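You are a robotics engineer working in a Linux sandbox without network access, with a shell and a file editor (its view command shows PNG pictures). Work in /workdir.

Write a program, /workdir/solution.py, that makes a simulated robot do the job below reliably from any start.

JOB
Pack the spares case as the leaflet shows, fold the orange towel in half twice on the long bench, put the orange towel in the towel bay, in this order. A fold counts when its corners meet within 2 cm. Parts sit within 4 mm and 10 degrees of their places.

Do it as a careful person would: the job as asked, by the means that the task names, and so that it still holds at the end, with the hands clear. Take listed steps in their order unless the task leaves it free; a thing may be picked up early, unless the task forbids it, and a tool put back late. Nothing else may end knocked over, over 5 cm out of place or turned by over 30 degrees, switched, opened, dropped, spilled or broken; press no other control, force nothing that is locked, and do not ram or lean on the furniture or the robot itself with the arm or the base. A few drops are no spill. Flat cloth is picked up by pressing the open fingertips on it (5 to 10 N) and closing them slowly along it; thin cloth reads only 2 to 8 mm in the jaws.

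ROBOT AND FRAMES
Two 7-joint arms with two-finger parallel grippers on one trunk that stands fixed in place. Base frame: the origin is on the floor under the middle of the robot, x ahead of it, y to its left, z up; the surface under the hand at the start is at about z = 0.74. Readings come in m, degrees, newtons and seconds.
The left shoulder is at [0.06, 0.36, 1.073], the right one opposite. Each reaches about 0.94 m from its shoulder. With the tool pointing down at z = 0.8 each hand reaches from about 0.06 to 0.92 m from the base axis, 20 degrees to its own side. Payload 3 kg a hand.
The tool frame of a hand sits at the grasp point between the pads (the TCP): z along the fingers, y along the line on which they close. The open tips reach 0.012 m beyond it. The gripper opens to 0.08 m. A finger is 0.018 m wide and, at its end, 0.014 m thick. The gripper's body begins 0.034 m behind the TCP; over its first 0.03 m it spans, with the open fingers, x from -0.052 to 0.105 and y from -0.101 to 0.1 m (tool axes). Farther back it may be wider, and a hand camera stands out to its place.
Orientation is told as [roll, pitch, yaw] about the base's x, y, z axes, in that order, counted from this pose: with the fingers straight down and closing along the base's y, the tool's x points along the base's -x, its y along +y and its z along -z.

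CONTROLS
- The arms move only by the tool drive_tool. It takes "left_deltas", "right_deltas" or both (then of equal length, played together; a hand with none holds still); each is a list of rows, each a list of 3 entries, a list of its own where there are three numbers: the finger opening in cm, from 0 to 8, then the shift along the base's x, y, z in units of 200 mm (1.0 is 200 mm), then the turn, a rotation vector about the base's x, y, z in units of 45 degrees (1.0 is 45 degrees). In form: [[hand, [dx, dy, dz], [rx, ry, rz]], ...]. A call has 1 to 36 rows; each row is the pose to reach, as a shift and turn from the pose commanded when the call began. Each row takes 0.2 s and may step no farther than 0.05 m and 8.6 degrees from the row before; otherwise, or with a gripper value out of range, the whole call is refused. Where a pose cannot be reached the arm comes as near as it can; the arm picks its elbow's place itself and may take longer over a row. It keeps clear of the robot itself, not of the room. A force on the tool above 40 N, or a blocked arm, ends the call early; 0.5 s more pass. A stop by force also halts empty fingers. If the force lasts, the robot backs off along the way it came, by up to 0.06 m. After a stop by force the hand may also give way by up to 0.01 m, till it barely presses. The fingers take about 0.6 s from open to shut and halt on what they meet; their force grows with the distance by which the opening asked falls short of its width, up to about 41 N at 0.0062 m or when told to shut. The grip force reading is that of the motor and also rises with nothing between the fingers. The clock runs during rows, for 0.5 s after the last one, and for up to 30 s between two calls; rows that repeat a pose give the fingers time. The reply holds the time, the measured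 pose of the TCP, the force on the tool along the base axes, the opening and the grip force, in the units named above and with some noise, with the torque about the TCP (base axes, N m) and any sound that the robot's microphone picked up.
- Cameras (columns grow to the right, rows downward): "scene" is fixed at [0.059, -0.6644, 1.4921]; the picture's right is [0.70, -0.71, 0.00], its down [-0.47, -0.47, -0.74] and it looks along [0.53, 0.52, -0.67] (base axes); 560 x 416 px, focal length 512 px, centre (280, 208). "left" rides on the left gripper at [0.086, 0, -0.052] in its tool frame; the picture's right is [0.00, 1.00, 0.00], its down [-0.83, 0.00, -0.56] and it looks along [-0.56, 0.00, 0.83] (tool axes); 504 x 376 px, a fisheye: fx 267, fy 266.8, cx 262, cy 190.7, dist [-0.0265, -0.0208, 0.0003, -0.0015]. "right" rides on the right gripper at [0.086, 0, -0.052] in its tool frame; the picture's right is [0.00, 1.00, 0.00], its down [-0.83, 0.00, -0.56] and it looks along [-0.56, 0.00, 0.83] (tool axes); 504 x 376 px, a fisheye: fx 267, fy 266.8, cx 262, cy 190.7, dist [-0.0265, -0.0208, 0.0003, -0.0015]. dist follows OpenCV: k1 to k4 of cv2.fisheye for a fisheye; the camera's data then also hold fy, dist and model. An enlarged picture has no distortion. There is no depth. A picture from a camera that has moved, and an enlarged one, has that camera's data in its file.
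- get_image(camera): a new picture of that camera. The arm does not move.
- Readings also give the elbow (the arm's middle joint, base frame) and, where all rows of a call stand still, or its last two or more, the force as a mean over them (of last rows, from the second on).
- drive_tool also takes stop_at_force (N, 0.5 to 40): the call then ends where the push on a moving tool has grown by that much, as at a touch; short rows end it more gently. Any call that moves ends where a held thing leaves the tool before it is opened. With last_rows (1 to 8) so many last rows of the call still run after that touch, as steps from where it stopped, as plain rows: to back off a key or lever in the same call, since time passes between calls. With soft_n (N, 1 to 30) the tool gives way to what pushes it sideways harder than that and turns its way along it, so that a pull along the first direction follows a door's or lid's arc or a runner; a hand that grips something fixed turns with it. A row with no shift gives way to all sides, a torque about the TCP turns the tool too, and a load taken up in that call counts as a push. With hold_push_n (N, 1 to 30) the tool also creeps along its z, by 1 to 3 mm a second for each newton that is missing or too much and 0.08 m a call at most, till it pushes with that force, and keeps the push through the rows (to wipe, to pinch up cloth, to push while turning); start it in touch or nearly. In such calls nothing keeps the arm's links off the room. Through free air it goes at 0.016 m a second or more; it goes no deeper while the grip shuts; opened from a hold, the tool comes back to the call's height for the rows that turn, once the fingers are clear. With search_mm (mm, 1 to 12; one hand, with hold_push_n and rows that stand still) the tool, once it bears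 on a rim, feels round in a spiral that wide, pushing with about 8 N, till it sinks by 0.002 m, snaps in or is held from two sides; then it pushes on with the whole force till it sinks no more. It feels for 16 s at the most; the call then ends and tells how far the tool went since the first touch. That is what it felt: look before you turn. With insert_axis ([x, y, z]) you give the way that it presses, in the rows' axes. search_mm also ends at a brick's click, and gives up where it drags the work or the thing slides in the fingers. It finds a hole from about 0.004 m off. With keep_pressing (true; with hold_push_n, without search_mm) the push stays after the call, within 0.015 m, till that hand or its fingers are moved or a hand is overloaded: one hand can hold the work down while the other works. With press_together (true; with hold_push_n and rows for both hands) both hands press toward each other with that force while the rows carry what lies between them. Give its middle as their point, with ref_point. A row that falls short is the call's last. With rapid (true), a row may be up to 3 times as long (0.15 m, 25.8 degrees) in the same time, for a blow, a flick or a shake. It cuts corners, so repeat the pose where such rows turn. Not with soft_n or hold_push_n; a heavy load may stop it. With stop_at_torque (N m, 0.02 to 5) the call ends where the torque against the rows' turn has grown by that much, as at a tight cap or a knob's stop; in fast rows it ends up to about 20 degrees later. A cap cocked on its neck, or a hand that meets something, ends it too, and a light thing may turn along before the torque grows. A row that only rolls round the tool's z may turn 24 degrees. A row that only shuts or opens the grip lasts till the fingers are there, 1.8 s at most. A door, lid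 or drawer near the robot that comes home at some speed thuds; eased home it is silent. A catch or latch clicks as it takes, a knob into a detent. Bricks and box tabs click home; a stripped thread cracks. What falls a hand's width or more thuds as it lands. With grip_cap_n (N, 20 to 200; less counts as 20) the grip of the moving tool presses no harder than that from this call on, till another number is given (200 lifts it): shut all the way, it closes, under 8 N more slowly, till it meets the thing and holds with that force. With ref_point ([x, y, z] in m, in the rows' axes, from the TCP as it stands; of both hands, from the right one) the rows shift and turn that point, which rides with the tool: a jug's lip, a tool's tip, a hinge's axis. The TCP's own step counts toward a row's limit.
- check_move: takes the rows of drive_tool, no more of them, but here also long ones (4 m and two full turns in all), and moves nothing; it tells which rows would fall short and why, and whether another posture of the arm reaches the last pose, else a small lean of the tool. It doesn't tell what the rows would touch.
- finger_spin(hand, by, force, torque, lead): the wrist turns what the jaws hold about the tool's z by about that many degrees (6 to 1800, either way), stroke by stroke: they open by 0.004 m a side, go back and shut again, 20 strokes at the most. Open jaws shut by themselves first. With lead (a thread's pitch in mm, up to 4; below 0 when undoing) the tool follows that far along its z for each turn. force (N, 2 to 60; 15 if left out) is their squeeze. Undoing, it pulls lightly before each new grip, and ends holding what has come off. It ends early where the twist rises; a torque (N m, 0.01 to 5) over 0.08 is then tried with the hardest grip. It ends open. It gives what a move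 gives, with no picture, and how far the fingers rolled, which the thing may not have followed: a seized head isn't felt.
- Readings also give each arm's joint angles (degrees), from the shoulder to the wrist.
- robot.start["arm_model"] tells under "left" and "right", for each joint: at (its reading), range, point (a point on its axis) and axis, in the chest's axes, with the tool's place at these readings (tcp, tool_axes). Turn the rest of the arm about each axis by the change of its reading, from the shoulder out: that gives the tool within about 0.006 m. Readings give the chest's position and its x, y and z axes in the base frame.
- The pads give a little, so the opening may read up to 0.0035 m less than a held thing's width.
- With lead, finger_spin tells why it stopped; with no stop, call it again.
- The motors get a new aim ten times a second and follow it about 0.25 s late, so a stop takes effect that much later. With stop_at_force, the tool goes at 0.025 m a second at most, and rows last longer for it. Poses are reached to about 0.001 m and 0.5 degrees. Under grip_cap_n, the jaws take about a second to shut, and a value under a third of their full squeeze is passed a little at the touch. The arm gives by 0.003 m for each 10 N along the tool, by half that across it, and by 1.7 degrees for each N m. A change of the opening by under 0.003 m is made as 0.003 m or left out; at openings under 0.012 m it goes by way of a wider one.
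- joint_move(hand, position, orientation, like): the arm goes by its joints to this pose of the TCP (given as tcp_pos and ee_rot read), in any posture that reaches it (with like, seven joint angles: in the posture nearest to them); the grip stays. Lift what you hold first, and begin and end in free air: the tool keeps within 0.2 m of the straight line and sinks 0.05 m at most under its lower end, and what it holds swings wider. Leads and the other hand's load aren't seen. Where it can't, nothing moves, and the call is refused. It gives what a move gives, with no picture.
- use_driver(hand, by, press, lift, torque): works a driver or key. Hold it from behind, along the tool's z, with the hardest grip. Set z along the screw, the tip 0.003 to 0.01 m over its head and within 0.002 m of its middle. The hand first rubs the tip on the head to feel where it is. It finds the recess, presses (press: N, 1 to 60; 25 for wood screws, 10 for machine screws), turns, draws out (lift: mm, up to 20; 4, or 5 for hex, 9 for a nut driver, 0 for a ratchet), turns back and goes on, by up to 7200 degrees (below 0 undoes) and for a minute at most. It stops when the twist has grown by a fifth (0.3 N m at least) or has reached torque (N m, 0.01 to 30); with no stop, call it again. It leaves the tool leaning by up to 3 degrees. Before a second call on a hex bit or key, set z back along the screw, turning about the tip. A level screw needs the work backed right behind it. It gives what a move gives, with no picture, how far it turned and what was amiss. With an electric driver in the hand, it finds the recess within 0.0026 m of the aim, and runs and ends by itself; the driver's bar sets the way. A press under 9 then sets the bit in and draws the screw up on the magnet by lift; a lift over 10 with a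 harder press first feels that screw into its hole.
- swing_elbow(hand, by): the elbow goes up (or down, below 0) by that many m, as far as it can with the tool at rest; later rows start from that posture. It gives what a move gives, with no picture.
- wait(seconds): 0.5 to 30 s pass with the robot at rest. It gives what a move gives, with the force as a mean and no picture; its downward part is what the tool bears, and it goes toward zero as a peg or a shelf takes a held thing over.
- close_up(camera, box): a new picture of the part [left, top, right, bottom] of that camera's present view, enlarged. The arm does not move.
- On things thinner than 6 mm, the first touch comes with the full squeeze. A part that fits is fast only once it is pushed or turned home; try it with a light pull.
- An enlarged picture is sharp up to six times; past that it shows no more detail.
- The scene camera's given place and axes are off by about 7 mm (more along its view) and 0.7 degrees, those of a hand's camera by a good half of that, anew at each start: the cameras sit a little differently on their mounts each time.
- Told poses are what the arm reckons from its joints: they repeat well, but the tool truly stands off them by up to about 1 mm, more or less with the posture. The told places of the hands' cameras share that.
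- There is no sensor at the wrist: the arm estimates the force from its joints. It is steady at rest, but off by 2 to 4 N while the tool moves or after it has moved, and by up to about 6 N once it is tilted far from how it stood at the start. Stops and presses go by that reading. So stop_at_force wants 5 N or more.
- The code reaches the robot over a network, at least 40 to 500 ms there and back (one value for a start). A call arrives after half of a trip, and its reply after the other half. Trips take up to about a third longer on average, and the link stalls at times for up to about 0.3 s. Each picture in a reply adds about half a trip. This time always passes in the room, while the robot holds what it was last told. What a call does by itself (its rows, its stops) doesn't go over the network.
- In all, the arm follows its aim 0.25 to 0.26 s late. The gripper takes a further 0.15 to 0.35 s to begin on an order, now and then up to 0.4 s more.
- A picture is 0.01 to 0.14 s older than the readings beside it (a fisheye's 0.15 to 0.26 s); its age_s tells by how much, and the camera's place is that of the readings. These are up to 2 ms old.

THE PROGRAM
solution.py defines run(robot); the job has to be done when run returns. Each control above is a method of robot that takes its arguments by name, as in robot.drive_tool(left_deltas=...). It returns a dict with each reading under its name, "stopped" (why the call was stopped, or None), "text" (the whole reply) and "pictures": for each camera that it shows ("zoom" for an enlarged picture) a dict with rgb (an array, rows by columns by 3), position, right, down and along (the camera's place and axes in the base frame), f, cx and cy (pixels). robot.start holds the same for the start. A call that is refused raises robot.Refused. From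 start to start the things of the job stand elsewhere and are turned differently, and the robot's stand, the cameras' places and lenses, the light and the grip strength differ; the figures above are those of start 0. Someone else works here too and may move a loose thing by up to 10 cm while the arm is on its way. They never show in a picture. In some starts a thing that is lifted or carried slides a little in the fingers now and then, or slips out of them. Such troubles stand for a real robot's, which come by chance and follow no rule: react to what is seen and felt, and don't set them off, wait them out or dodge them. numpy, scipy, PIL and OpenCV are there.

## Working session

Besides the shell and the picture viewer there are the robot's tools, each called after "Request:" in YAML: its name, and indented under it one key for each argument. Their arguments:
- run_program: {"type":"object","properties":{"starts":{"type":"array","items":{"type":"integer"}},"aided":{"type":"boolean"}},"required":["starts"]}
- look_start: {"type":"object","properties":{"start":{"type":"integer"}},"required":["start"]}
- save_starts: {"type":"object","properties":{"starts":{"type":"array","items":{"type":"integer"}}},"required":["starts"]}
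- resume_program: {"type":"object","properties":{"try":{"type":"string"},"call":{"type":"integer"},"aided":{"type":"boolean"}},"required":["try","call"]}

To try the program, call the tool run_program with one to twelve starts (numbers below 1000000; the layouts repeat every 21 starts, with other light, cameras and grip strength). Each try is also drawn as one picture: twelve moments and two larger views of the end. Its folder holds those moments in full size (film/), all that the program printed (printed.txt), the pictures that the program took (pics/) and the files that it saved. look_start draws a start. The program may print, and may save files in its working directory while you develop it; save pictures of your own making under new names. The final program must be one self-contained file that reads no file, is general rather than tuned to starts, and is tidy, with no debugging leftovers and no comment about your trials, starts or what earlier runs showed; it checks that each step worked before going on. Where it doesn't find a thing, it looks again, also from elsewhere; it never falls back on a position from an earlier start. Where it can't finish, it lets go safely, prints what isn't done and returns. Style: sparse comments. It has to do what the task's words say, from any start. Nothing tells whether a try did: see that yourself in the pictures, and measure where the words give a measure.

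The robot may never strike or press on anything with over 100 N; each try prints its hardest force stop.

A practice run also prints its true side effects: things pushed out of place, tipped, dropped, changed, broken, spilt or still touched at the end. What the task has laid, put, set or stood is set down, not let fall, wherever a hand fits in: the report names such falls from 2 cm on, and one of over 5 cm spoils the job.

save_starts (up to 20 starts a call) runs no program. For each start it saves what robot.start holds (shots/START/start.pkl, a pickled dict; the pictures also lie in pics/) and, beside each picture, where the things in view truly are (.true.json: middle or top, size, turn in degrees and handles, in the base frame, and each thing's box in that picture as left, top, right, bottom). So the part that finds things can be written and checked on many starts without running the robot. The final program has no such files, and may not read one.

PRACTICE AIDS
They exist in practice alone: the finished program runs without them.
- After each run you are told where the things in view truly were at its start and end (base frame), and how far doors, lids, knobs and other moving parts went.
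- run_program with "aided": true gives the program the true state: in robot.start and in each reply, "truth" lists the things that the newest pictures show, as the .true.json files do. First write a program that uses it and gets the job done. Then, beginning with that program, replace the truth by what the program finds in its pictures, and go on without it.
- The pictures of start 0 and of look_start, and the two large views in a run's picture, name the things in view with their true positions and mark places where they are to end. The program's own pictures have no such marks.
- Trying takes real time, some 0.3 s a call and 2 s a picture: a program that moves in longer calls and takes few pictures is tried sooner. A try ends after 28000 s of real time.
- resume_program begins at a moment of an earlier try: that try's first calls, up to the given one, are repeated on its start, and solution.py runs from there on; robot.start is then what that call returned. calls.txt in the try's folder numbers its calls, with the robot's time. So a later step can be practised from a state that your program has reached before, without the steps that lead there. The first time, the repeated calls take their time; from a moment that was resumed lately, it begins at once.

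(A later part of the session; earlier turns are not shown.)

View /workdir/tmp/o.png

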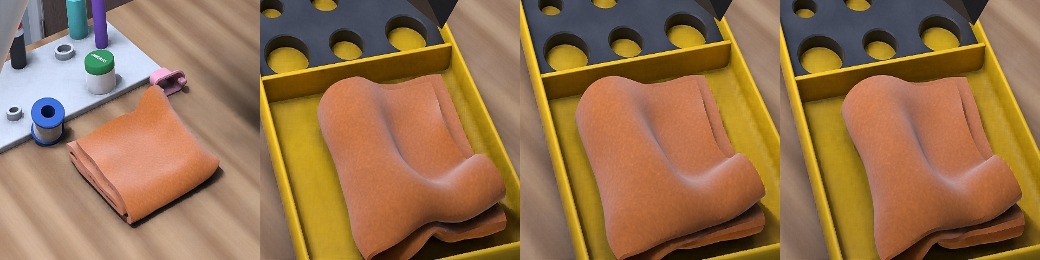

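```bash
cd /workdir; wc -l src/*.py; cat src/70_towel.py
```

```text
   448 src/00_core.py
    87 src/10_edges.py
    40 src/12_colours.py
    57 src/15_calibrate.py
   205 src/20_shapes.py
    73 src/30_site.py
   195 src/35_survey.py
   264 src/40_finding.py
   228 src/50_planning.py
   330 src/55_packing.py
   183 src/60_cloth.py
   498 src/70_towel.py
    50 src/90_job.py
  2658 total
# ---------------------------------------------------------------- handling the towel

class Nip(NamedTuple):
    """How an edge is gathered into the jaws, and how far beyond them it falls when they open."""
    opening: float
    inset: float
    roll: float
    dip: float
    press: float
    least: float
    lead: float
    height: float
    throw: float

    def arc(self, edge, goal, way, R, roll):
        """Tool poses: open on the edge, shut, seven on the way over, and open again."""
        t = np.linspace(0, 1, 7)[:, None]
        spot = at(edge + self.inset * way, BENCH + 0.018)
        shut = spot + (self.opening / 2 - 0.005) * way
        start, end = shut + self.lead * way + 0.027 * UP, at(goal - self.throw * way, BENCH + self.height)
        over = start + (0.3 - 0.3 * np.cos(np.pi * t) + 0.4 * t) * (end - start) + 0.062 * np.sin(np.pi * t) * UP
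        rolls = np.r_[self.roll, self.roll + self.dip, np.linspace(self.roll, roll, 7), roll]
        return (np.r_[[spot, shut], over, [end + 0.019 * way + 0.0105 * UP]],
                turn(np.radians(rolls)[:, None] * np.cross(UP, way)) @ R)


ONE_LAYER = Nip(opening=0.05, inset=0.022, roll=-3, dip=-5, press=8, least=0.002, lead=0.025, height=0.036, throw=0.049)
TWO_LAYERS = Nip(opening=0.06, inset=0.025, roll=-8, dip=-11, press=12, least=0.0055, lead=0.012, height=0.044, throw=0.0345)


class Towel:
    """Spreads the towel, folds it twice and stows it.

    In the second fold the outer layer has the longer way round, by LAG. The first fold is made askew by half
    of that, so that the four tips end up as close together as they can.
    """
    INSET, LAG = 0.02, 0.022
    # How the lowest tip creeps toward the open end and side while the folded towel is carried.
    CREEP = np.array([0.003, -0.007])
    # How far back and how high the hands go to lay the towel. A step back on landing keeps the held hem from tucking under.
    TRAIL = (0.295, 0.265), (0.245, 0.2), (0.18, 0.167), (0.018, 0.042), (0.03, 0.022), (0, 0.021)

    def __init__(self, rig, site):
        self.rig, self.site, self.place = rig, site, site.towel.mean(0)
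        self.obstacles = site.obstacles()
        self.missed = []
        # The ways to the open end and to the open side of the folded towel, and to the hem that it was last laid by.
        self.ways, self.hem = None, -site.bench.axes[:, 1]
        self.home, self.line = self.find_home()

    def look(self, layers=1):
        rig, reach = self.rig, {1: 0.24, 2: 0.2, 4: 0.15}[layers]
        for _ in range(3):
            middle, plans = at(self.place, BENCH), []
            for hand in SIDE:
                yaw = heading(middle - SHOULDER[hand])
                eyes = middle + np.array([[-0.13, -0.07, 0], [-0.13, 0.07, 0], [-0.03, 0, 0]]) @ spin(yaw).T
                eyes[:, 2] += 0.13 + 1.1 * reach
                plans.append((max(viewpoint(hand, eye, middle, yaw)[1] for eye in eyes) + 0.05 * SIDE[hand], hand, eyes))
            _, hand, eyes = min(plans, key=lambda plan: plan[0])
            rig.park(OTHER[hand])
            views = []
            for eye in eyes:
                rig.face(hand, eye, middle)
                views.append(rig.look(hand, middle, reach))
            cloth = Cloth(views, middle, 0.7 * layers * LAYER)
            self.place = cloth.centre
            if cloth.whole:
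                break
            reach = 0.27
        return cloth

    def cost(self, hand, p, R, opening):
        """For stacks of poses: the strain, or more than 1 where the hand would touch something."""
        gap = hand_gaps(p, R, opening, self.obstacles).min(1)
        return np.maximum(strain(hand, p, R), 1 + (0.006 - gap) / 0.02)

    def pinch_pose(self, hand, spot, yaws, width, pitches=(0, -8, 8, 16)):
        """The easiest way to set a hand on a spot, with its cost."""
        options = list(itertools.product(yaws, pitches))
        R = np.array([tool(*option) for option in options])
        p = at(spot, BENCH + LAYER) - TIP * R[..., 2]
        cost = np.maximum(self.cost(hand, p, R, width), 1.5 + self.site.bench.distance(spot) / 0.02)
        best = np.argmin(np.maximum(cost, 0.5) + [0.006 * abs(pitch - pitches[0]) for _, pitch in options])
        return (p[best], R[best]), cost[best]

    def pinch_poses(self, holds, width):
        """Poses for two hands at (spot, direction to the other hand) and whether the hands swap them, or None."""
        swap = 1 if holds[0][0][1] > holds[1][0][1] else -1
        chord = swap * (holds[0][0] - holds[1][0])
        pitches = (0, -8, 8, 16) if norm(chord) > 0.15 else (-8, -15)
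        found = [self.pinch_pose(hand, spot, [heading(way)], width, pitches)
                 for hand, (spot, way) in zip(SIDE, holds[::swap])]
        poses, costs = zip(*found)
        if max(costs) < 0.9 and arms_apart(*poses) > 0.045 and abs(heading(chord) - 90) < 56 and norm(chord) > 0.12:
            return dict(zip(SIDE, poses)), swap
        return None

    def approach(self, poses, width, *heights):
        """Bring open hands down over their poses; whether they got there."""
        rig = self.rig
        rig.park(*[hand for hand in SIDE if hand not in poses])
        if len(poses) > 1:
            rig.gather(poses, width)
        stops = {hand: [rig.over(hand), (at(p, SAFE), eased(hand, at(p, SAFE), R))] + [(p + z * UP, R) for z in heights]
                 for hand, (p, R) in poses.items()}
        stopped = rig.move_both(stops, width)
        if stopped:
            self.missed += [p for p, _ in poses.values()] * 3
            rig.park(*poses)
        return not stopped

    def lift(self, poses, width, least, by):
        """Lift the shut hands a little; unless each holds enough cloth, put it down again. Whether they hold it."""
        rig = self.rig
        starts = {hand: (rig.pose(hand)[0], R) for hand, (_, R) in poses.items()}
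        rig.move_both({hand: [(p + by, R)] for hand, (p, R) in starts.items()}, grip=0, rest=2)
        empty = [hand for hand in poses if rig.opening(hand) < least]
        if empty:
            self.missed += [poses[hand][0] for hand in empty]
            rig.move_both({hand: [(p + LAYER * UP, R)] for hand, (p, R) in starts.items()})
            self.release(poses, width)
        return not empty

    def pinch(self, poses, width, thickness, press=7, least=0.002):
        """Press the fingertips on the cloth, close them along it and lift; whether every hand holds it."""
        rig = self.rig
        if not self.approach(poses, width, thickness + 0.015):
            return False
        for hand, (p, R) in poses.items():
            for _ in range(3):
                rig.move(hand, (p - 0.015 * UP, R), stop_at_force=6, pace=0.3)
                if rig.pose(hand)[0][2] < p[2] + thickness:
                    break
        rig.set_grip(poses, np.r_[[width] * 3, np.arange(width, 0.016, -0.006), [0] * 4], hold_push_n=press)
        return self.lift(poses, width, least, 0.025 * UP)

    def release(self, hands, width):
        rig = self.rig
        rig.set_grip(hands, list(np.linspace(0.012, width, 4)) + [width] * 2)
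        rig.move_both({hand: [rig.over(hand)] for hand in hands})

    def unpinch(self, hands, way, width, press):
        """Open the jaws on the cloth with the rear fingers at rest, so that the front ones draw the ridge flat."""
        rig = self.rig
        shut = max(rig.opening(hand) for hand in hands) + 0.003
        openings = np.r_[[0] * 3, np.arange(width, shut + 0.004, -0.006)[::-1], width, width]
        shifts = np.maximum(np.r_[0, openings[:-1]] - shut, 0) / 2
        rig.drive({hand: [(rig.pose(hand)[0] + shift * way, rig.pose(hand)[1], g) for shift, g in zip(shifts, openings)]
                   for hand in hands}, hold_push_n=press)
        rig.move_both({hand: [rig.over(hand)] for hand in hands})

    def hold_poses(self, middle, line, span):
        """Both hands on a line, with their cameras outward."""
        poses = {}
        for hand, side in SIDE.items():
            p = middle + side * span / 2 * bearing(line)
            poses[hand] = p, eased(hand, p, tool(line + 90 + 90 * side, -10 * (span < 0.15)))
        return poses

    def lay_end(self, sense, span, width, length, run, hands=SIDE):
        """Where the hands end, and the heading of their line, to lay a cloth of this size near its folding place."""
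        spots, options = self.site.spots(), []
        shape = np.array([[x, y, 0] for x in np.linspace(0.015 - length - run, 0.04, 7)
                          for y in np.linspace(-width / 2, width / 2, 7)])
        slack = np.clip(0.015 - shape[:, 0] - length, 0, None) * 0.6
        for line in self.line + np.array([0, -12, 12]):
            way, load, apart = bearing(line - 90 * sense), 0, 1
            room = (self.site.room(spots[:, None] + shape @ spin(heading(way)).T) + slack).min(1)
            for back, rise, leans in ((0, 0.02, [0]), (length + run, length, [-12, 0, 20])):
                poses = {hand: (spots + rise * UP + SIDE[hand] * span / 2 * bearing(line) - back * way,
                                tool(line + 90 + 90 * SIDE[hand])) for hand in hands}
                for hand, (p, R) in poses.items():
                    load = np.maximum(load, np.min([strain(hand, p, leaning(hand, p, R, by)) for by in leans], axis=0))
                if span > 0.16:
                    apart = np.minimum(apart, arms_apart(*poses.values()))
            astray = norm(spots - (length / 2 - 0.028) * way - self.home) + 0.002 * abs(line - self.line)
            score = (np.minimum(room, 0.01) - 0.3 * np.maximum(load - 0.8, 0) - 25 * np.maximum(0.06 - apart, 0) ** 2
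                     - 0.25 * astray)
            for i in np.argsort(-score)[:30]:
                poses = self.hold_poses(spots[i] + 0.022 * UP, line, span)
                cost = max(self.cost(hand, poses[hand][0][None], poses[hand][1][None], 0.04)[0] for hand in hands)
                options.append((score[i] - (cost > 1), spots[i], line))
        return max(options, key=lambda option: option[0])[1:]

    def lay(self, sense, span):
        """Lift the cloth between both hands and draw it out on the bench, sideways to their line."""
        rig, drop, run = self.rig, 0.245, 0.05
        end, line = self.lay_end(sense, span, EDGE, drop, run)
        left, right = (rig.pose(hand)[0] for hand in SIDE)
        middle, line0, span0 = (left + right) / 2, heading(left - right), norm(left - right)
        way, top = bearing(line - 90 * sense), BENCH + drop + 0.045

        def through(stops, **options):
            poses = [self.hold_poses(*stop) for stop in stops]
            return rig.move_both({hand: [pose[hand] for pose in poses] for hand in SIDE}, **options)

        start, lifted = at(end - (drop + run) * way, top), at(middle, BENCH + 0.205)
        stops = [(at(lifted + t * (start - lifted), top), line0 + t * (line - line0), span0) for t in np.linspace(0.2, 1, 5)]
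        if not through([(lifted, line0, span0)] + stops, rest=2) and span > span0 + 0.004:
            through([(start, line, max(span - 0.015, span0)), (start, line, span)], stop_at_force=9, pace=0.4)
        holding = [hand for hand in SIDE if rig.opening(hand) > 0.0015]
        if len(holding) < 2:
            self.place = middle
            rig.park(*[hand for hand in SIDE if hand not in holding])
            for hand in holding:
                self.trail(hand)
            return
        span = norm(rig.pose("left")[0] - rig.pose("right")[0])
        stops = [(at(end - back * way, BENCH + height), line, span) for back, height in self.TRAIL]
        if through(stops, rest=2) and through(stops[-3:]):
            rig.move_both({hand: [(at(rig.pose(hand)[0], BENCH + 0.022), rig.pose(hand)[1])] for hand in SIDE},
                          stop_at_force=8)
        self.unpinch(SIDE, way, 0.044, 5)
        self.place, self.hem = end - 0.095 * way, way

    def trail(self, hand):
        """Lift the cloth with one hand and draw it out on the bench."""
        rig = self.rig
        end, line = self.lay_end(-1, 0, 0.2, 0.35, 0, [hand])
        way, yaw = bearing(line + 90), min(line, line - 180, key=lambda yaw: abs(wrap(yaw + 45 * SIDE[hand])))
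        stops = [at(end - back * way, BENCH + height) for back, height in
                 ((0.2, 0.39), (0.35, 0.38), (0.29, 0.28), (0.14, 0.12), (-0.02, 0.045), (0, 0.024))]
        if rig.move(hand, rig.over(hand), *[(p, eased(hand, p, tool(yaw))) for p in stops], rest=2) and rig.opening(hand) > 0.0015:
            rig.move(hand, *[(p, eased(hand, p, tool(yaw))) for p in stops[-3:]], stop_at_force=10)
        self.place = at(rig.pose(hand)[0], BENCH) - 0.17 * way * (rig.opening(hand) > 0.0015)
        self.release([hand], 0.045)

    # Spreading

    def edge_holds(self, cloth):
        """Pairs of spots on one edge of the towel, most promising first, with the length of cloth between them."""
        def hold(corner, k):
            return corner.point + self.INSET * corner.ways[k] + 0.03 * corner.ways[1 - k], corner.ways[k]

        plans = []
        for a, b in itertools.permutations([corner for corner in cloth.corners if corner.score > 0.12], 2):
            chord = b.point - a.point
            if 0.13 < norm(chord) < EDGE + 0.025:
                skew = max(angle(a.ways[0], chord), angle(b.ways[1], -chord))
                promise = np.sqrt(a.score * b.score) * (0.6 + norm(chord) / EDGE) / (1 + (skew / 50) ** 2)
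                plans.append((promise, [hold(a, 0), hold(b, 1)], EDGE - 2 * self.INSET))
        for corner, k in itertools.product(cloth.corners, (0, 1)):
            length = min(corner.lengths[k], EDGE)
            if length > 0.135:
                end = corner.point + (length - 0.02) * corner.ways[k]
                end = cloth.outline[norm(cloth.outline - end).argmin()]
                along = unit(end - corner.point)
                spot = end + 0.03 * np.cross(UP, along) * (1 - 2 * k)
                holds = [hold(corner, k), (spot, -along)][::1 - 2 * k]
                plans.append((corner.score * length / EDGE, holds, 0))
        plans = [(promise * 0.5 ** sum(self.misses(spot) for spot, _ in holds), holds, span)
                 for promise, holds, span in plans]
        return [plan[1:] for plan in sorted(plans, key=lambda plan: -plan[0]) if plan[0] > 0.12]

    def misses(self, spot):
        return sum(norm((spot - other)[:2]) < 0.015 for other in self.missed)

    def spread_by_edge(self, cloth):
        """Hang the towel from two spots on an edge and draw it out; whether there were such spots."""
        for holds, span in self.edge_holds(cloth):
            plan = self.pinch_poses(holds, 0.04)
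            if plan:
                (poses, swap), spots = plan, [spot for spot, _ in holds]
                if self.pinch(poses, 0.04, max(cloth.read(cloth.height, spots).max(), 0) + 0.002):
                    self.lay(-swap, max(span, norm(spots[0] - spots[1])))
                return True
        return False

    def spread_by_tip(self, cloth):
        """Hang the towel from one point and draw it out, which bares the corner farthest from there."""
        options = []
        tips = [(corner.score, corner.point, corner.inward) for corner in cloth.corners]
        tips += [(0, point, unit(cloth.centre - point)) for point in cloth.outline[::25]]
        for (score, point, inward), hand in itertools.product(tips, SIDE):
            spot = point + 0.04 * inward
            pose, cost = self.pinch_pose(hand, spot, heading(inward) + np.array([90, -90]), 0.045)
            worth = score + 3 * norm(point - cloth.centre) - max(cost, 0.5) - 5 * (cost > 0.9) - 0.4 * self.misses(spot)
            options.append((worth, hand, pose, inward))
        worth, hand, pose, inward = max(options, key=lambda option: option[0])
        if worth < -3:
            raise Trouble("the towel lies out of reach")
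        if self.pinch({hand: pose}, 0.045, max(cloth.read(cloth.height, pose[0]), 0) + 0.012):
            self.trail(hand)

    def draw_out(self, cloth, tips=None):
        """One step toward a flat towel; by some tips, if these are known."""
        if tips is not None:
            for corner in cloth.corners:
                corner.score = float(norm(tips - corner.point).min() < 0.03)
        if not self.spread_by_edge(cloth):
            self.spread_by_tip(cloth)

    def spread(self):
        """Returns the plan of the folds, once the towel lies flat where there is room for them."""
        for _ in range(16):
            cloth = self.look()
            corners = cloth.square()
            if corners is not None and self.site.room(corners).min() > -0.01:
                cost, plan = self.plan_folds(corners, cloth.outline)
                if cost < 1.1:
                    return plan
            self.draw_out(cloth)
        raise Trouble("the towel does not come to lie flat")

    # Folding

    def best_arc(self, hand, nip, edge, goal, way, cameras):
        """The cost and the poses of the easiest way for a hand to turn an edge over."""
        options = list(itertools.product(cameras, (0, -11, -22), (30, 22)))
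        p, R = map(np.array, zip(*[nip.arc(edge, goal, way, tool(heading(-camera), pitch), roll)
                                   for camera, pitch, roll in options]))
        # A straight wrist can bend on a little the other way.
        load = np.minimum(strain(hand, p, R), strain(hand, p, leaning(hand, p, R, -20)) - 0.05).max(1)
        low = [0, 1, 2, -2, -1]
        gap = [hand_gaps(ps[low], Rs[low], nip.opening, self.obstacles).min() for ps, Rs in zip(p, R)]
        cost = np.maximum(load, 1 + (0.005 - np.array(gap)) / 0.03)
        rank = np.maximum(cost, 0.6) + [0.004 * -pitch + 0.02 * (30 - roll) for _, pitch, roll in options]
        best = np.argmin(rank + (cost > 1))
        return max(cost[best], min(rank[best], 1)), (p[best], R[best])

    def first_fold(self, tips, goals, open_end, outline):
        """The cost and the arcs of laying an edge on the opposite one; both are given from left to right."""
        way = unit((goals - tips).sum(0))
        left, costs, arcs = np.cross(UP, way) * np.sign(way[0]), [], {}
        for (hand, side), tip, goal in zip(SIDE.items(), tips, goals):
            inset = -0.03 * side * left
            cost, arcs[hand] = self.best_arc(hand, ONE_LAYER, onto(outline, tip + inset, way),
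                                             goal + inset + self.LAG / 2 * open_end, way, [side * left])
            costs.append(cost)
        return max(*costs, 1.09 - arms_apart(*arcs.values()).min() / 0.15), arcs

    def second_fold(self, tip, goal, open_side, outline):
        """The cost and the arc of turning one end of the strip over, so that its lower tip lands on a goal."""
        way = unit(goal - tip)
        inset = -0.06 * np.cross(UP, way) * np.sign(np.cross(UP, way) @ open_side)
        plans = [(*self.best_arc(hand, TWO_LAYERS, onto(outline, tip + inset, way), goal + inset, way, [inset, -inset]), hand)
                 for hand in SIDE]
        cost, arc, hand = min(plans, key=lambda plan: plan[0])
        return cost, {hand: arc}

    def plan_folds(self, corners, outline):
        """The cost of the best way to fold the flat towel; its first arcs and the tips that these lay the edge on."""
        plans = []
        for k in range(4):
            goals, tips = np.roll(corners, k, axis=0)[[[0, 1], [3, 2]]]
            if goals[0, 1] < goals[1, 1]:
                goals, tips = goals[::-1], tips[::-1]
            if abs(heading(goals[0] - goals[1]) - 90) < 56:
                # The hem that the towel was laid by may be wavy, and then it falls too far.
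                wavy = 0.04 * (angle(tips[0] - goals[0], self.hem) < 45)
                for stay, move in (goals, goals[::-1]):
                    first, arcs = self.first_fold(tips, goals, unit(stay - move), outline)
                    second, _ = self.second_fold(move, stay, goals[0] - tips[0], outline)
                    plans.append((max(first, second, 0.8) + 0.05 * min(first, second) + wavy, (arcs, np.array([stay, move]))))
        return min(plans, key=lambda plan: plan[0], default=(np.inf, None))

    def find_home(self):
        """The best place for the flat towel, and the heading of its edges from right to left."""
        def effort(option, errors):
            cost, spot, line = option
            squares = [Slab(spot + error, line, [EDGE / 2] * 2) for error in errors]
            return 0.6 * cost + np.mean([self.plan_folds(square.corners(BENCH)[[0, 2, 6, 4]], square.border(BENCH))[0]
                                         for square in squares])

        spots, options = self.site.spots(0.012), []
        for line in wrap(self.site.bench.yaw + np.array([180, 170, 190, 160, 200])):
            room = self.site.room(spots[:, None] + Slab([0, 0], line, [EDGE / 2] * 2).border(0, 0.03)).min(1)
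            cost = 12 * np.maximum(0.035 - room, 0) + 3 * np.abs(spots[:, 0] - 0.54) + 0.005 * abs(line - 90)
            options += [(cost[i], spots[i], line) for i in np.argsort(cost + 0.5 * np.abs(spots[:, 1]))[:40:4]]
        options = sorted(options, key=lambda option: option[0])[:24]
        options = sorted(options, key=lambda option: effort(option, np.zeros((1, 3))))[:6]
        return min(options, key=lambda option: effort(option, offsets(0.008, 2)))[1:]

    def turn_over(self, nip, arcs):
        """Gather an edge into the jaws, carry it over and let it fall forward; whether the jaws got hold of it."""
        rig = self.rig
        poses = {hand: (p[0], R[0]) for hand, (p, R) in arcs.items()}
        if not self.approach(poses, nip.opening, 0.03, 0.012):
            return False
        # The hands follow as they close, so that the inner fingers stay where they are.
        openings = np.r_[[nip.opening] * 6, np.arange(nip.opening, 0.016, -0.006), [0] * 4]
        shares = np.minimum((nip.opening - np.r_[nip.opening, openings[:-1]]) / (nip.opening - 0.01), 1)
        rig.drive({hand: [(p[0] + 0.006 * UP + t * (p[1] - p[0]),
                           turn(min(1.25 * t, 1) ** 1.5 * turn_between(R[0], R[1])) @ R[0], g)
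                          for t, g in zip(shares, openings)] for hand, (p, R) in arcs.items()}, hold_push_n=nip.press)
        if not self.lift(poses, nip.opening, nip.least, np.mean([p[2] - p[1] for p, _ in arcs.values()], axis=0)):
            return False
        rig.move_both({hand: list(zip(p[3:-1], R[3:-1])) for hand, (p, R) in arcs.items()}, rest=1)
        openings = np.r_[np.linspace(0.014, 0.05, 5), 0.05, 0.05]
        shares = np.r_[0, (openings[:-1] - 0.008) / 0.042]
        rig.drive({hand: [(p[-2] + t * (p[-1] - p[-2]), R[-1], g) for t, g in zip(shares, openings)]
                   for hand, (p, R) in arcs.items()})
        rig.move_both({hand: [(p[-1] + 0.07 * UP, R[-1])] for hand, (p, R) in arcs.items()})
        return True

    # The tips, from the lowest in the folded towel to the topmost, are reckoned along its two ways.

    def strip_tips(self, cloth, lower):
        """Where the strip's four tips lie, given where the lower ones were; they count where they are hidden."""
        ends = []
        for tip, sign in zip(lower, ([1, 1], [-1, 1])):
            top, outer = cloth.tips(self.ways * np.c_[sign], 1.5 * LAYER)
            ends.append(np.array([np.where(outer - top > 0.004, outer, np.minimum(tip * sign, outer)), top]) * sign)
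        return np.r_[ends[0], ends[1][::-1]]

    def folded(self, strip):
        """Where the tips of the strip are to lie after the second fold."""
        apart = (strip[2] - strip[3]) * [-1, 1] + [self.LAG, 0]
        middle = (strip[0] + self.CREEP / 2 + strip[1]) / 2
        return np.array([strip[0], strip[1], middle + apart / 2, middle - apart / 2])

    def stack_tips(self, cloth, tips, fixed, level):
        """Where the folded towel's tips lie, given how they should; the lowest few are taken to be in their places."""
        top, outer = cloth.tips(self.ways, level + 3.5 * LAYER)
        tips = np.r_[tips[:fixed], tips[fixed:] - tips[3] + top]
        for k, beyond in enumerate(outer - tips.max(0)):
            if beyond < 0:
                tips[:3, k] += beyond
            else:
                tips[tips[:3, k].argmax(), k] += beyond * (outer[k] - top[k] > 0.004)
        return tips

    def gap(self, tips, creep=1):
        """The widest gap between the tips, now or after the lowest has crept."""
        tips = np.r_[tips, [tips[0] + creep * self.CREEP]]
        return max(norm(tips[:4] - tips[:4, None]).max(), norm(tips[1:] - tips[1:, None]).max())

    def fold_twice(self, tolerance):
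        """Returns the picture of the folded towel and its tips, or None if the folds did not come off."""
        arcs, lower = self.spread()
        open_end = unit(lower[0] - lower[1])
        self.ways = np.array([open_end, np.cross(UP, open_end) * np.sign(np.cross(UP, open_end) @ (lower[0] - self.place))])
        if not self.turn_over(ONE_LAYER, arcs):
            return None
        self.place = lower.mean(0) - EDGE / 4 * self.ways[1]
        for _ in range(3):
            cloth = self.look(2)
            strip = self.strip_tips(cloth, lower @ self.ways.T)
            tips = self.folded(strip)
            if not cloth.oblong(EDGE / 2, EDGE) or self.gap(tips) > tolerance:
                self.draw_out(cloth, lower)
                return None
            cost, arcs = self.second_fold(*np.array([strip[3], tips[3]]) @ self.ways + BENCH * UP, self.ways[1], cloth.outline)
            if cost < 1.15 and self.turn_over(TWO_LAYERS, arcs):
                break
        self.place = lower[0] - EDGE / 4 * self.ways.sum(0)
        cloth = self.look(4)
        tips = self.stack_tips(cloth, tips, 2, 0)
        if not cloth.oblong(EDGE / 2, EDGE / 2) or self.gap(tips) > tolerance:
            self.draw_out(cloth, lower[:1])
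            return None
        return cloth, tips

    # Stowing

    def stow(self, corners):
        """Hang the folded towel from near its spine and trail it into the bay; whether the jaws got hold of it."""
        rig, case, back, plans = self.rig, self.site.case, self.ways[0], []
        spot, bay = corners.mean(0) - 0.023 * back, case.world(BAY)
        trail = np.array([[0.095, 0, 0.16], [0.095, 0, 0.115], [0.07, 0, 0.088], [0.04, 0, 0.062], [0.015, 0, 0.04],
                          [0.003, 0, 0.028], [-0.027, 0, 0.024]])
        for hand, side, pitch in itertools.product(SIDE, (90, -90), range(-32, 33, 8)):
            pose, cost = self.pinch_pose(hand, spot, [heading(back) + side], 0.08, [pitch])
            for yaw, roll in itertools.product(case.yaw + np.array([0, 90, 180, 270]), range(-24, 25, 12)):
                R = turn(np.radians(roll) * bearing(yaw + 90)) @ tool(yaw + side, pitch)
                path = bay + trail @ spin(yaw).T
                turned = np.tile(R, (len(path), 1, 1))
                load = max(cost, self.cost(hand, path, turned, 0.02).max(), self.cost(hand, path[-1:], turned[-1:], 0.08)[0], 0.6)
                effort = abs(pitch) / 150 + abs(roll) / 60 + rows_needed(hand, pose, (path[0], R)) / 400
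                plans.append((load + effort + (load > 0.95), hand, pose, [(p, R) for p in path[:-1]], yaw))
        _, hand, pose, stops, yaw = min(plans, key=lambda plan: plan[0])
        if not self.pinch({hand: pose}, 0.08, 5 * LAYER, 10, 0.012):
            return False
        lifted = [(at(spot + ahead * back, BENCH + height), pose[1])
                  for ahead, height in ((0.03, 0.065), (0.06, 0.12), (0.06, 0.2))]
        rig.go({hand: [*lifted, (at(stops[0][0], BENCH + 0.2), stops[0][1]), stops[0]]}, pace=0.8, rest=2)
        rig.move(hand, *stops[1:], pace=0.6)
        self.unpinch([hand], -bearing(yaw), 0.08, 8)
        self.place, self.ways = bay, self.ways @ spin(yaw - heading(back)).T
        return True

    def in_bay(self, cloth):
        return (np.abs(self.site.case.local(cloth.outline) - BAY)[:, :2] < [0.096, 0.092]).all()

    def put_away(self, cloth, tips, tolerance):
        """Whether the folded towel has come to lie in its bay, still folded."""
        self.obstacles = self.site.obstacles()
        for _ in range(4):
            if self.stow(cloth.quad()[0]):
                tips[0] += self.CREEP
            cloth = self.look(4)
            tips = self.stack_tips(cloth, tips, 0, (FLOOR - BENCH) * self.in_bay(cloth))
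            if not cloth.oblong(EDGE / 2, EDGE / 2) or self.gap(tips, 0) > tolerance:
                return False
            if self.in_bay(cloth):
                return True
        return False
```

```bash
cd /workdir; cat src/60_cloth.py; cat src/90_job.py; cat exp_s4.py; cat uq.sh
```

```text
# ---------------------------------------------------------------- seeing the towel

EDGE, LAYER = 0.275, 0.006


def sides(corners):
    return norm(corners - np.roll(corners, 1, axis=0))


def onto(outline, point, way):
    """A point moved along a way onto an outline."""
    return point + (outline[norm(outline - point).argmin()] - point) @ way * way


class Corner:
    """A tip of the towel's outline: the directions and lengths of its two edges, and how like a real corner it is."""

    def __init__(self, point, ways, lengths, score):
        self.point, self.ways, self.lengths, self.score = point, ways, lengths, score
        self.inward = unit(ways[0] + ways[1])


class Cloth:
    """The towel from above: its outline, and its height over the bench from the parallax of its weave."""
    CELL, HALF, PITCH = 0.00125, 0.27, 0.002

    def __init__(self, views, middle, level):
        self.views = views
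        steps = np.arange(-self.HALF, self.HALF, self.CELL)
        self.origin = middle[:2] - self.HALF
        self.xy = np.dstack(np.meshgrid(middle[0] + steps, middle[1] + steps))
        votes, sights, bench, kinds, weaves = 0, 0, True, [], []
        for view in views:
            pixels = view.project(self.plane(level))
            tone = view.tone() - wood_tone(view.sample(view.tone(), pixels)[view.sees(pixels)])
            orange = (tone[..., 0] > 0.15) & (tone[..., 1] < 0.05) & (tone[..., 1] > -0.75)
            wood = norm(tone[..., :2]) < 0.1
            plain = ndimage.binary_erosion(orange, iterations=3) | ndimage.binary_erosion(wood, iterations=5)
            grey = np.log(np.float32(view.rgb).mean(-1) + 5)
            weaves.append(np.tanh((blur(grey, 0.7) - blur(grey, 2.2)) / 0.015) * (plain & ~view.hidden))
            kinds.append((orange, wood))
        self.align(views, [weave * orange for weave, (orange, _) in zip(weaves, kinds)], level)
        for view, (orange, wood) in zip(views, kinds):
            pixels = view.project(self.plane(level))
            seen = view.sees(pixels)
            votes += seen * view.sample(np.float32(orange), pixels)
            sights += seen
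            bench &= seen & (view.sample(np.float32(wood), pixels) > 0.5)
        mask = cv2.morphologyEx(np.uint8(votes > 0.6 * sights), cv2.MORPH_OPEN, np.ones((3, 3)))
        contours, _ = cv2.findContours(mask, cv2.RETR_EXTERNAL, cv2.CHAIN_APPROX_NONE)
        contour = max(contours, key=cv2.contourArea, default=None)
        self.area = 0 if contour is None else cv2.contourArea(contour) * self.CELL ** 2
        if self.area < 0.004:
            raise Trouble("the towel is not in sight")
        self.mask = cv2.drawContours(np.zeros_like(mask), [contour], 0, 1, -1) > 0
        self.whole = not (ndimage.binary_dilation(self.mask, iterations=3) & ~ndimage.binary_erosion(sights > 0)).any()
        self.centre = at(self.xy[self.mask].mean(0), BENCH)
        self.outline = self.trace(self.origin + contour[:, 0] * self.CELL)
        self.height = self.relief(views, weaves, ndimage.binary_erosion(bench, iterations=16))
        self.corners = self.find_corners()

    def plane(self, height):
        return np.dstack([self.xy, np.full(self.xy.shape[:2], BENCH + height)])

    def align(self, views, weaves, level):
        """Shift the cameras a little, so that the weave moves only along the lines between them."""
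        layers = [np.float32(view.sample(weave, view.project(self.plane(level)))) for view, weave in zip(views, weaves)]
        rows, errors = np.zeros((3, 3, 3)), []
        for row, (i, j) in zip(rows, itertools.combinations(range(3), 2)):
            match = cv2.matchTemplate(layers[i], layers[j][16:-16, 16:-16], cv2.TM_CCORR)
            match = cv2.resize(match, None, fx=5, fy=5, interpolation=cv2.INTER_CUBIC)
            shift = at((np.array(cv2.minMaxLoc(match)[3]) - 82) / 5 * self.CELL, 0)
            row[j] = unit(np.cross(UP, views[j].eye - views[i].eye))
            row[i] = -row[j]
            errors.append(shift @ row[j])
        if np.abs(errors).max() < 0.007:
            for view, shift in zip(views, np.linalg.lstsq(rows.reshape(3, 9), errors)[0].reshape(3, 3)):
                view.eye = view.eye + shift

    def trace(self, points):
        """Evenly spaced points, anticlockwise."""
        if cv2.contourArea(np.float32(points), True) < 0:
            points = points[::-1]
        points = ndimage.gaussian_filter1d(points, 1.2, axis=0, mode="wrap")
        run = np.r_[0, np.cumsum(norm(np.diff(points, axis=0)))]
        even = np.arange(0, run[-1], self.PITCH)
        return np.c_[np.interp(even, run, points[:, 0]), np.interp(even, run, points[:, 1]), np.full(len(even), BENCH)]

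    def relief(self, views, weaves, wood):
        levels = np.arange(-0.008, 0.052, 0.0015)
        match = []
        for level in levels:
            layers = [view.sample(weave, view.project(self.plane(level))) for view, weave in zip(views, weaves)]
            power = sum(layer ** 2 for layer in layers)
            agreement = blur(sum(layers) ** 2 - power, 3.2) / (blur(power, 3.2) + 0.05)
            match.append(agreement + 0.7 * blur(agreement, 8))
        match = np.array(match)
        fine = np.arange(levels[0], 0.008, 0.0002)
        on_wood = ndimage.map_coordinates(match[:, wood].sum(1), [(fine - levels[0]) / 0.0015])
        return ndimage.median_filter(levels[match.argmax(0)], 5) - fine[on_wood.argmax()]

    def read(self, grid, points):
        cells = np.rint((np.asarray(points)[..., :2] - self.origin) / self.CELL).astype(int).clip(0, len(grid) - 1)
        return grid[cells[..., 1], cells[..., 0]]

    def find_corners(self):
        line = self.outline
        ahead, behind = (unit(np.roll(line, -k, axis=0) - line) for k in (11, -11))
        tip = np.where(np.cross(ahead, behind)[:, 2] > 0, angle(ahead, behind), 180)
        corners = []
        for i in np.nonzero((tip < 128) & (tip == ndimage.minimum_filter1d(tip, 17, mode="wrap")))[0]:
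            edges = [line[(i + sign * np.arange(140)) % len(line)] for sign in (1, -1)]
            ways = [unit(side[13:20].mean(0) - side[3:8].mean(0)) for side in edges]
            point = line[i] - 0.001 * unit(ways[0] + ways[1])
            lengths, rough = [], 0
            for side, way in zip(edges, ways):
                along = unit(side[8:] - side[:-8])
                bent = angle(along[2:], unit(side[10:] - point)) > 28
                lengths.append(norm(side[(bent.argmax() if bent.any() else 130) + 6] - point))
                rough += np.abs((side[2:20] - point) @ np.cross(UP, way)).mean()
            patch = [point + a * ways[0] + b * ways[1] for a in (0.01, 0.02, 0.03) for b in (0.01, 0.02, 0.03)]
            thick = max(np.median(self.read(self.height, patch)) - 0.007, 0)
            score = np.exp(-((angle(*ways) - 90) / 20) ** 2 - (rough / 0.006) ** 2) / (1 + (thick / 0.005) ** 2)
            corners.append(Corner(point, ways, lengths, score))
        return corners

    def quad(self):
        """Corners of the four straight sides that fit the outline, and how far the outline strays from them."""
        line = self.outline[:, :2]
        box = cv2.boxPoints(cv2.minAreaRect(np.float32(line))).astype(float)
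        lines = []
        for a, b in zip(box, np.roll(box, -1, axis=0)):
            along = unit(b - a)
            run, off = (line - a) @ along / norm(b - a), np.abs((line - a) @ [-along[1], along[0]])
            near = line[(run > 0.1) & (run < 0.9) & (off < 0.03)]
            if len(near) < 10:
                return np.c_[box, np.full(4, BENCH)], 1.0
            vx, vy, x, y = cv2.fitLine(np.float32(near), cv2.DIST_L1, 0, 1e-4, 1e-3).ravel()
            lines.append([-vy, vx, vx * y - vy * x])
        lines = np.array(lines, float)
        corners = np.array([np.linalg.lstsq(lines[[i - 1, i], :2], lines[[i - 1, i], 2])[0] for i in range(4)])
        stray = max(norm(line - corners[:, None]).min(1).max(), np.abs(line @ lines[:, :2].T - lines[:, 2]).min(1).max())
        return np.c_[corners, np.full(4, BENCH)], stray

    def oblong(self, short, long):
        """Whether the outline is a fair rectangle of about this size."""
        corners, stray = self.quad()
        lengths = np.sort(sides(corners))
        return stray < 0.02 and np.abs(lengths - [short, short, long, long]).max() < 0.028

    def square(self):
        """The four tips of the towel if it lies flat, else None."""
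        corners, stray = self.quad()
        if stray < 0.014 and len(self.corners) > 3:
            tips = np.array([corner.point for corner in self.corners])
            tips = tips[norm(tips - corners[:, None]).argmin(1)]
            if norm(tips - corners).max() < 0.018 and sides(tips).min() > 0.925 * EDGE:
                return tips
        return None

    def tips(self, ways, level):
        """At the corner that two ways point to: how far along each the top layer's tip lies, and the outermost tip."""
        corner = self.outline[(self.outline @ ways.sum(0)).argmax()]
        outer = (self.outline[norm(self.outline - corner) < 0.024] @ ways.T).max(0) - 0.001
        top = outer.copy()
        for k in (0, 1, 0):
            top[k] = outer[k]
            top[k] -= self.top_edge(at(top @ ways, BENCH + level), -ways[k], -ways[1 - k]) + 0.001
        return top, outer

    def top_edge(self, origin, inward, along):
        """How far inward from a point the edge of the top layer lies: the first sharp line met on the way out."""
        depths, slants = np.arange(0.06, -0.016, -0.0005), np.linspace(-0.35, 0.35, 15)
        run = np.linspace(0.006, 0.034, 40)
        points = origin + (depths[:, None] + slants[:, None, None] * run)[..., None] * inward + run[:, None] * along
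        power = 0
        for view in self.views:
            tone = view.sample(view.tone(), view.project(points)).mean(2)
            fine, broad = (ndimage.gaussian_filter1d(tone, width, axis=1, order=1) for width in (1.2, 3))
            power += ndimage.maximum_filter1d(((fine - broad) ** 2).sum(-1), 3, axis=1)
        strength = np.sqrt(power.max(0))
        peaks = (strength == ndimage.maximum_filter1d(strength, 11)) & (strength > 4 * np.percentile(strength, 35))
        return depths[peaks.argmax()]
# ---------------------------------------------------------------- the job

def clear_hands(rig):
    """Set down whatever a hand still holds, and take both hands away."""
    for hand in SIDE:
        if rig.asked[hand] == 0:
            p, R = rig.pose(hand)
            if rig.opening(hand) > 0.002:
                rig.move(hand, (at(p, BENCH + 0.025), R), stop_at_force=8)
            rig.set_grip([hand], [min(rig.opening(hand) + 0.03, 0.08)] * 3)
    rig.park(*SIDE)


def fold_and_stow(rig, site, packer):
    towel = Towel(rig, site)
    for attempt in range(12):
        try:
            folded = towel.fold_twice(0.017 + 0.0003 * attempt)
            if folded:
                packer.survey_case()
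                if towel.put_away(*folded, 0.02):
                    site.towel = np.zeros((0, 3))
                    return True
        except FAULTS as trouble:
            print(f"Starting on the towel again: {trouble}.")
            clear_hands(rig)
            towel.place = look_round(rig, lambda mosaic: find_towel(mosaic, site.bench)).mean(0)
    return False


def run(robot):
    rig, parts, stowed = Rig(robot), SHAPES, False
    try:
        calibrate(rig)
        site = look_round(rig, find_site)
        packer = Packer(rig, site)
        packer.survey()
        parts = packer.pack_all()
        stowed = fold_and_stow(rig, site, packer)
        if not parts:
            packer.inspect()
            parts = packer.pack_all() if packer.unpacked() else []
    except (*FAULTS, robot.Refused) as trouble:
        print(f"Stopped: {trouble}.")
    try:
        clear_hands(rig)
    except (*FAULTS, robot.Refused) as trouble:
        print(f"The hands may not be clear: {trouble}.")
    undone = [f"packing the {shape.name}" for shape in parts] + ["folding and stowing the towel"] * (not stowed)
    print("Not done: " + ", ".join(undone) + "." if undone else "Done.")
exec(open('/workdir/exp_u.py').read().split('class Strip')[0])
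def run(robot):
    robot=spy(robot); rig=Rig(robot); site=true_site(robot); C=cs(robot); site.towel=C; Towel.find_home=lambda s:(0,0); tw=Towel(rig,site)
    tw.ways=np.array([[0,1,0],[-1,0,0.]]); k=np.argsort(C[:,2])
    def st(tag):
        C=cs(robot)[k]; T=C@tw.ways.T; c=np.array(robot.T['orange towel']['centre'])
        log(tag,_mm(T[1:]-T[0]),'z',_mm(C[:,2]-BENCH),'gap %.1f'%(tw.gap(T,0)*1000),'centre',_mm((c-site.case.world(BAY))@tw.ways.T),'t',robot.time); shot(robot,c,50); return at(c,BENCH)
    c=st('start')
    for par in nextpar():
        tw.SENSE,tw.GRAB,tw.WIDE,tw.PRESS=par
        tw.stow(c[None]); rig.park(*SIDE); c=st(par)
#!/bin/bash
rm -rf /workdir/tmp/q/*; echo "$1" > /workdir/tmp/queue.txt
```

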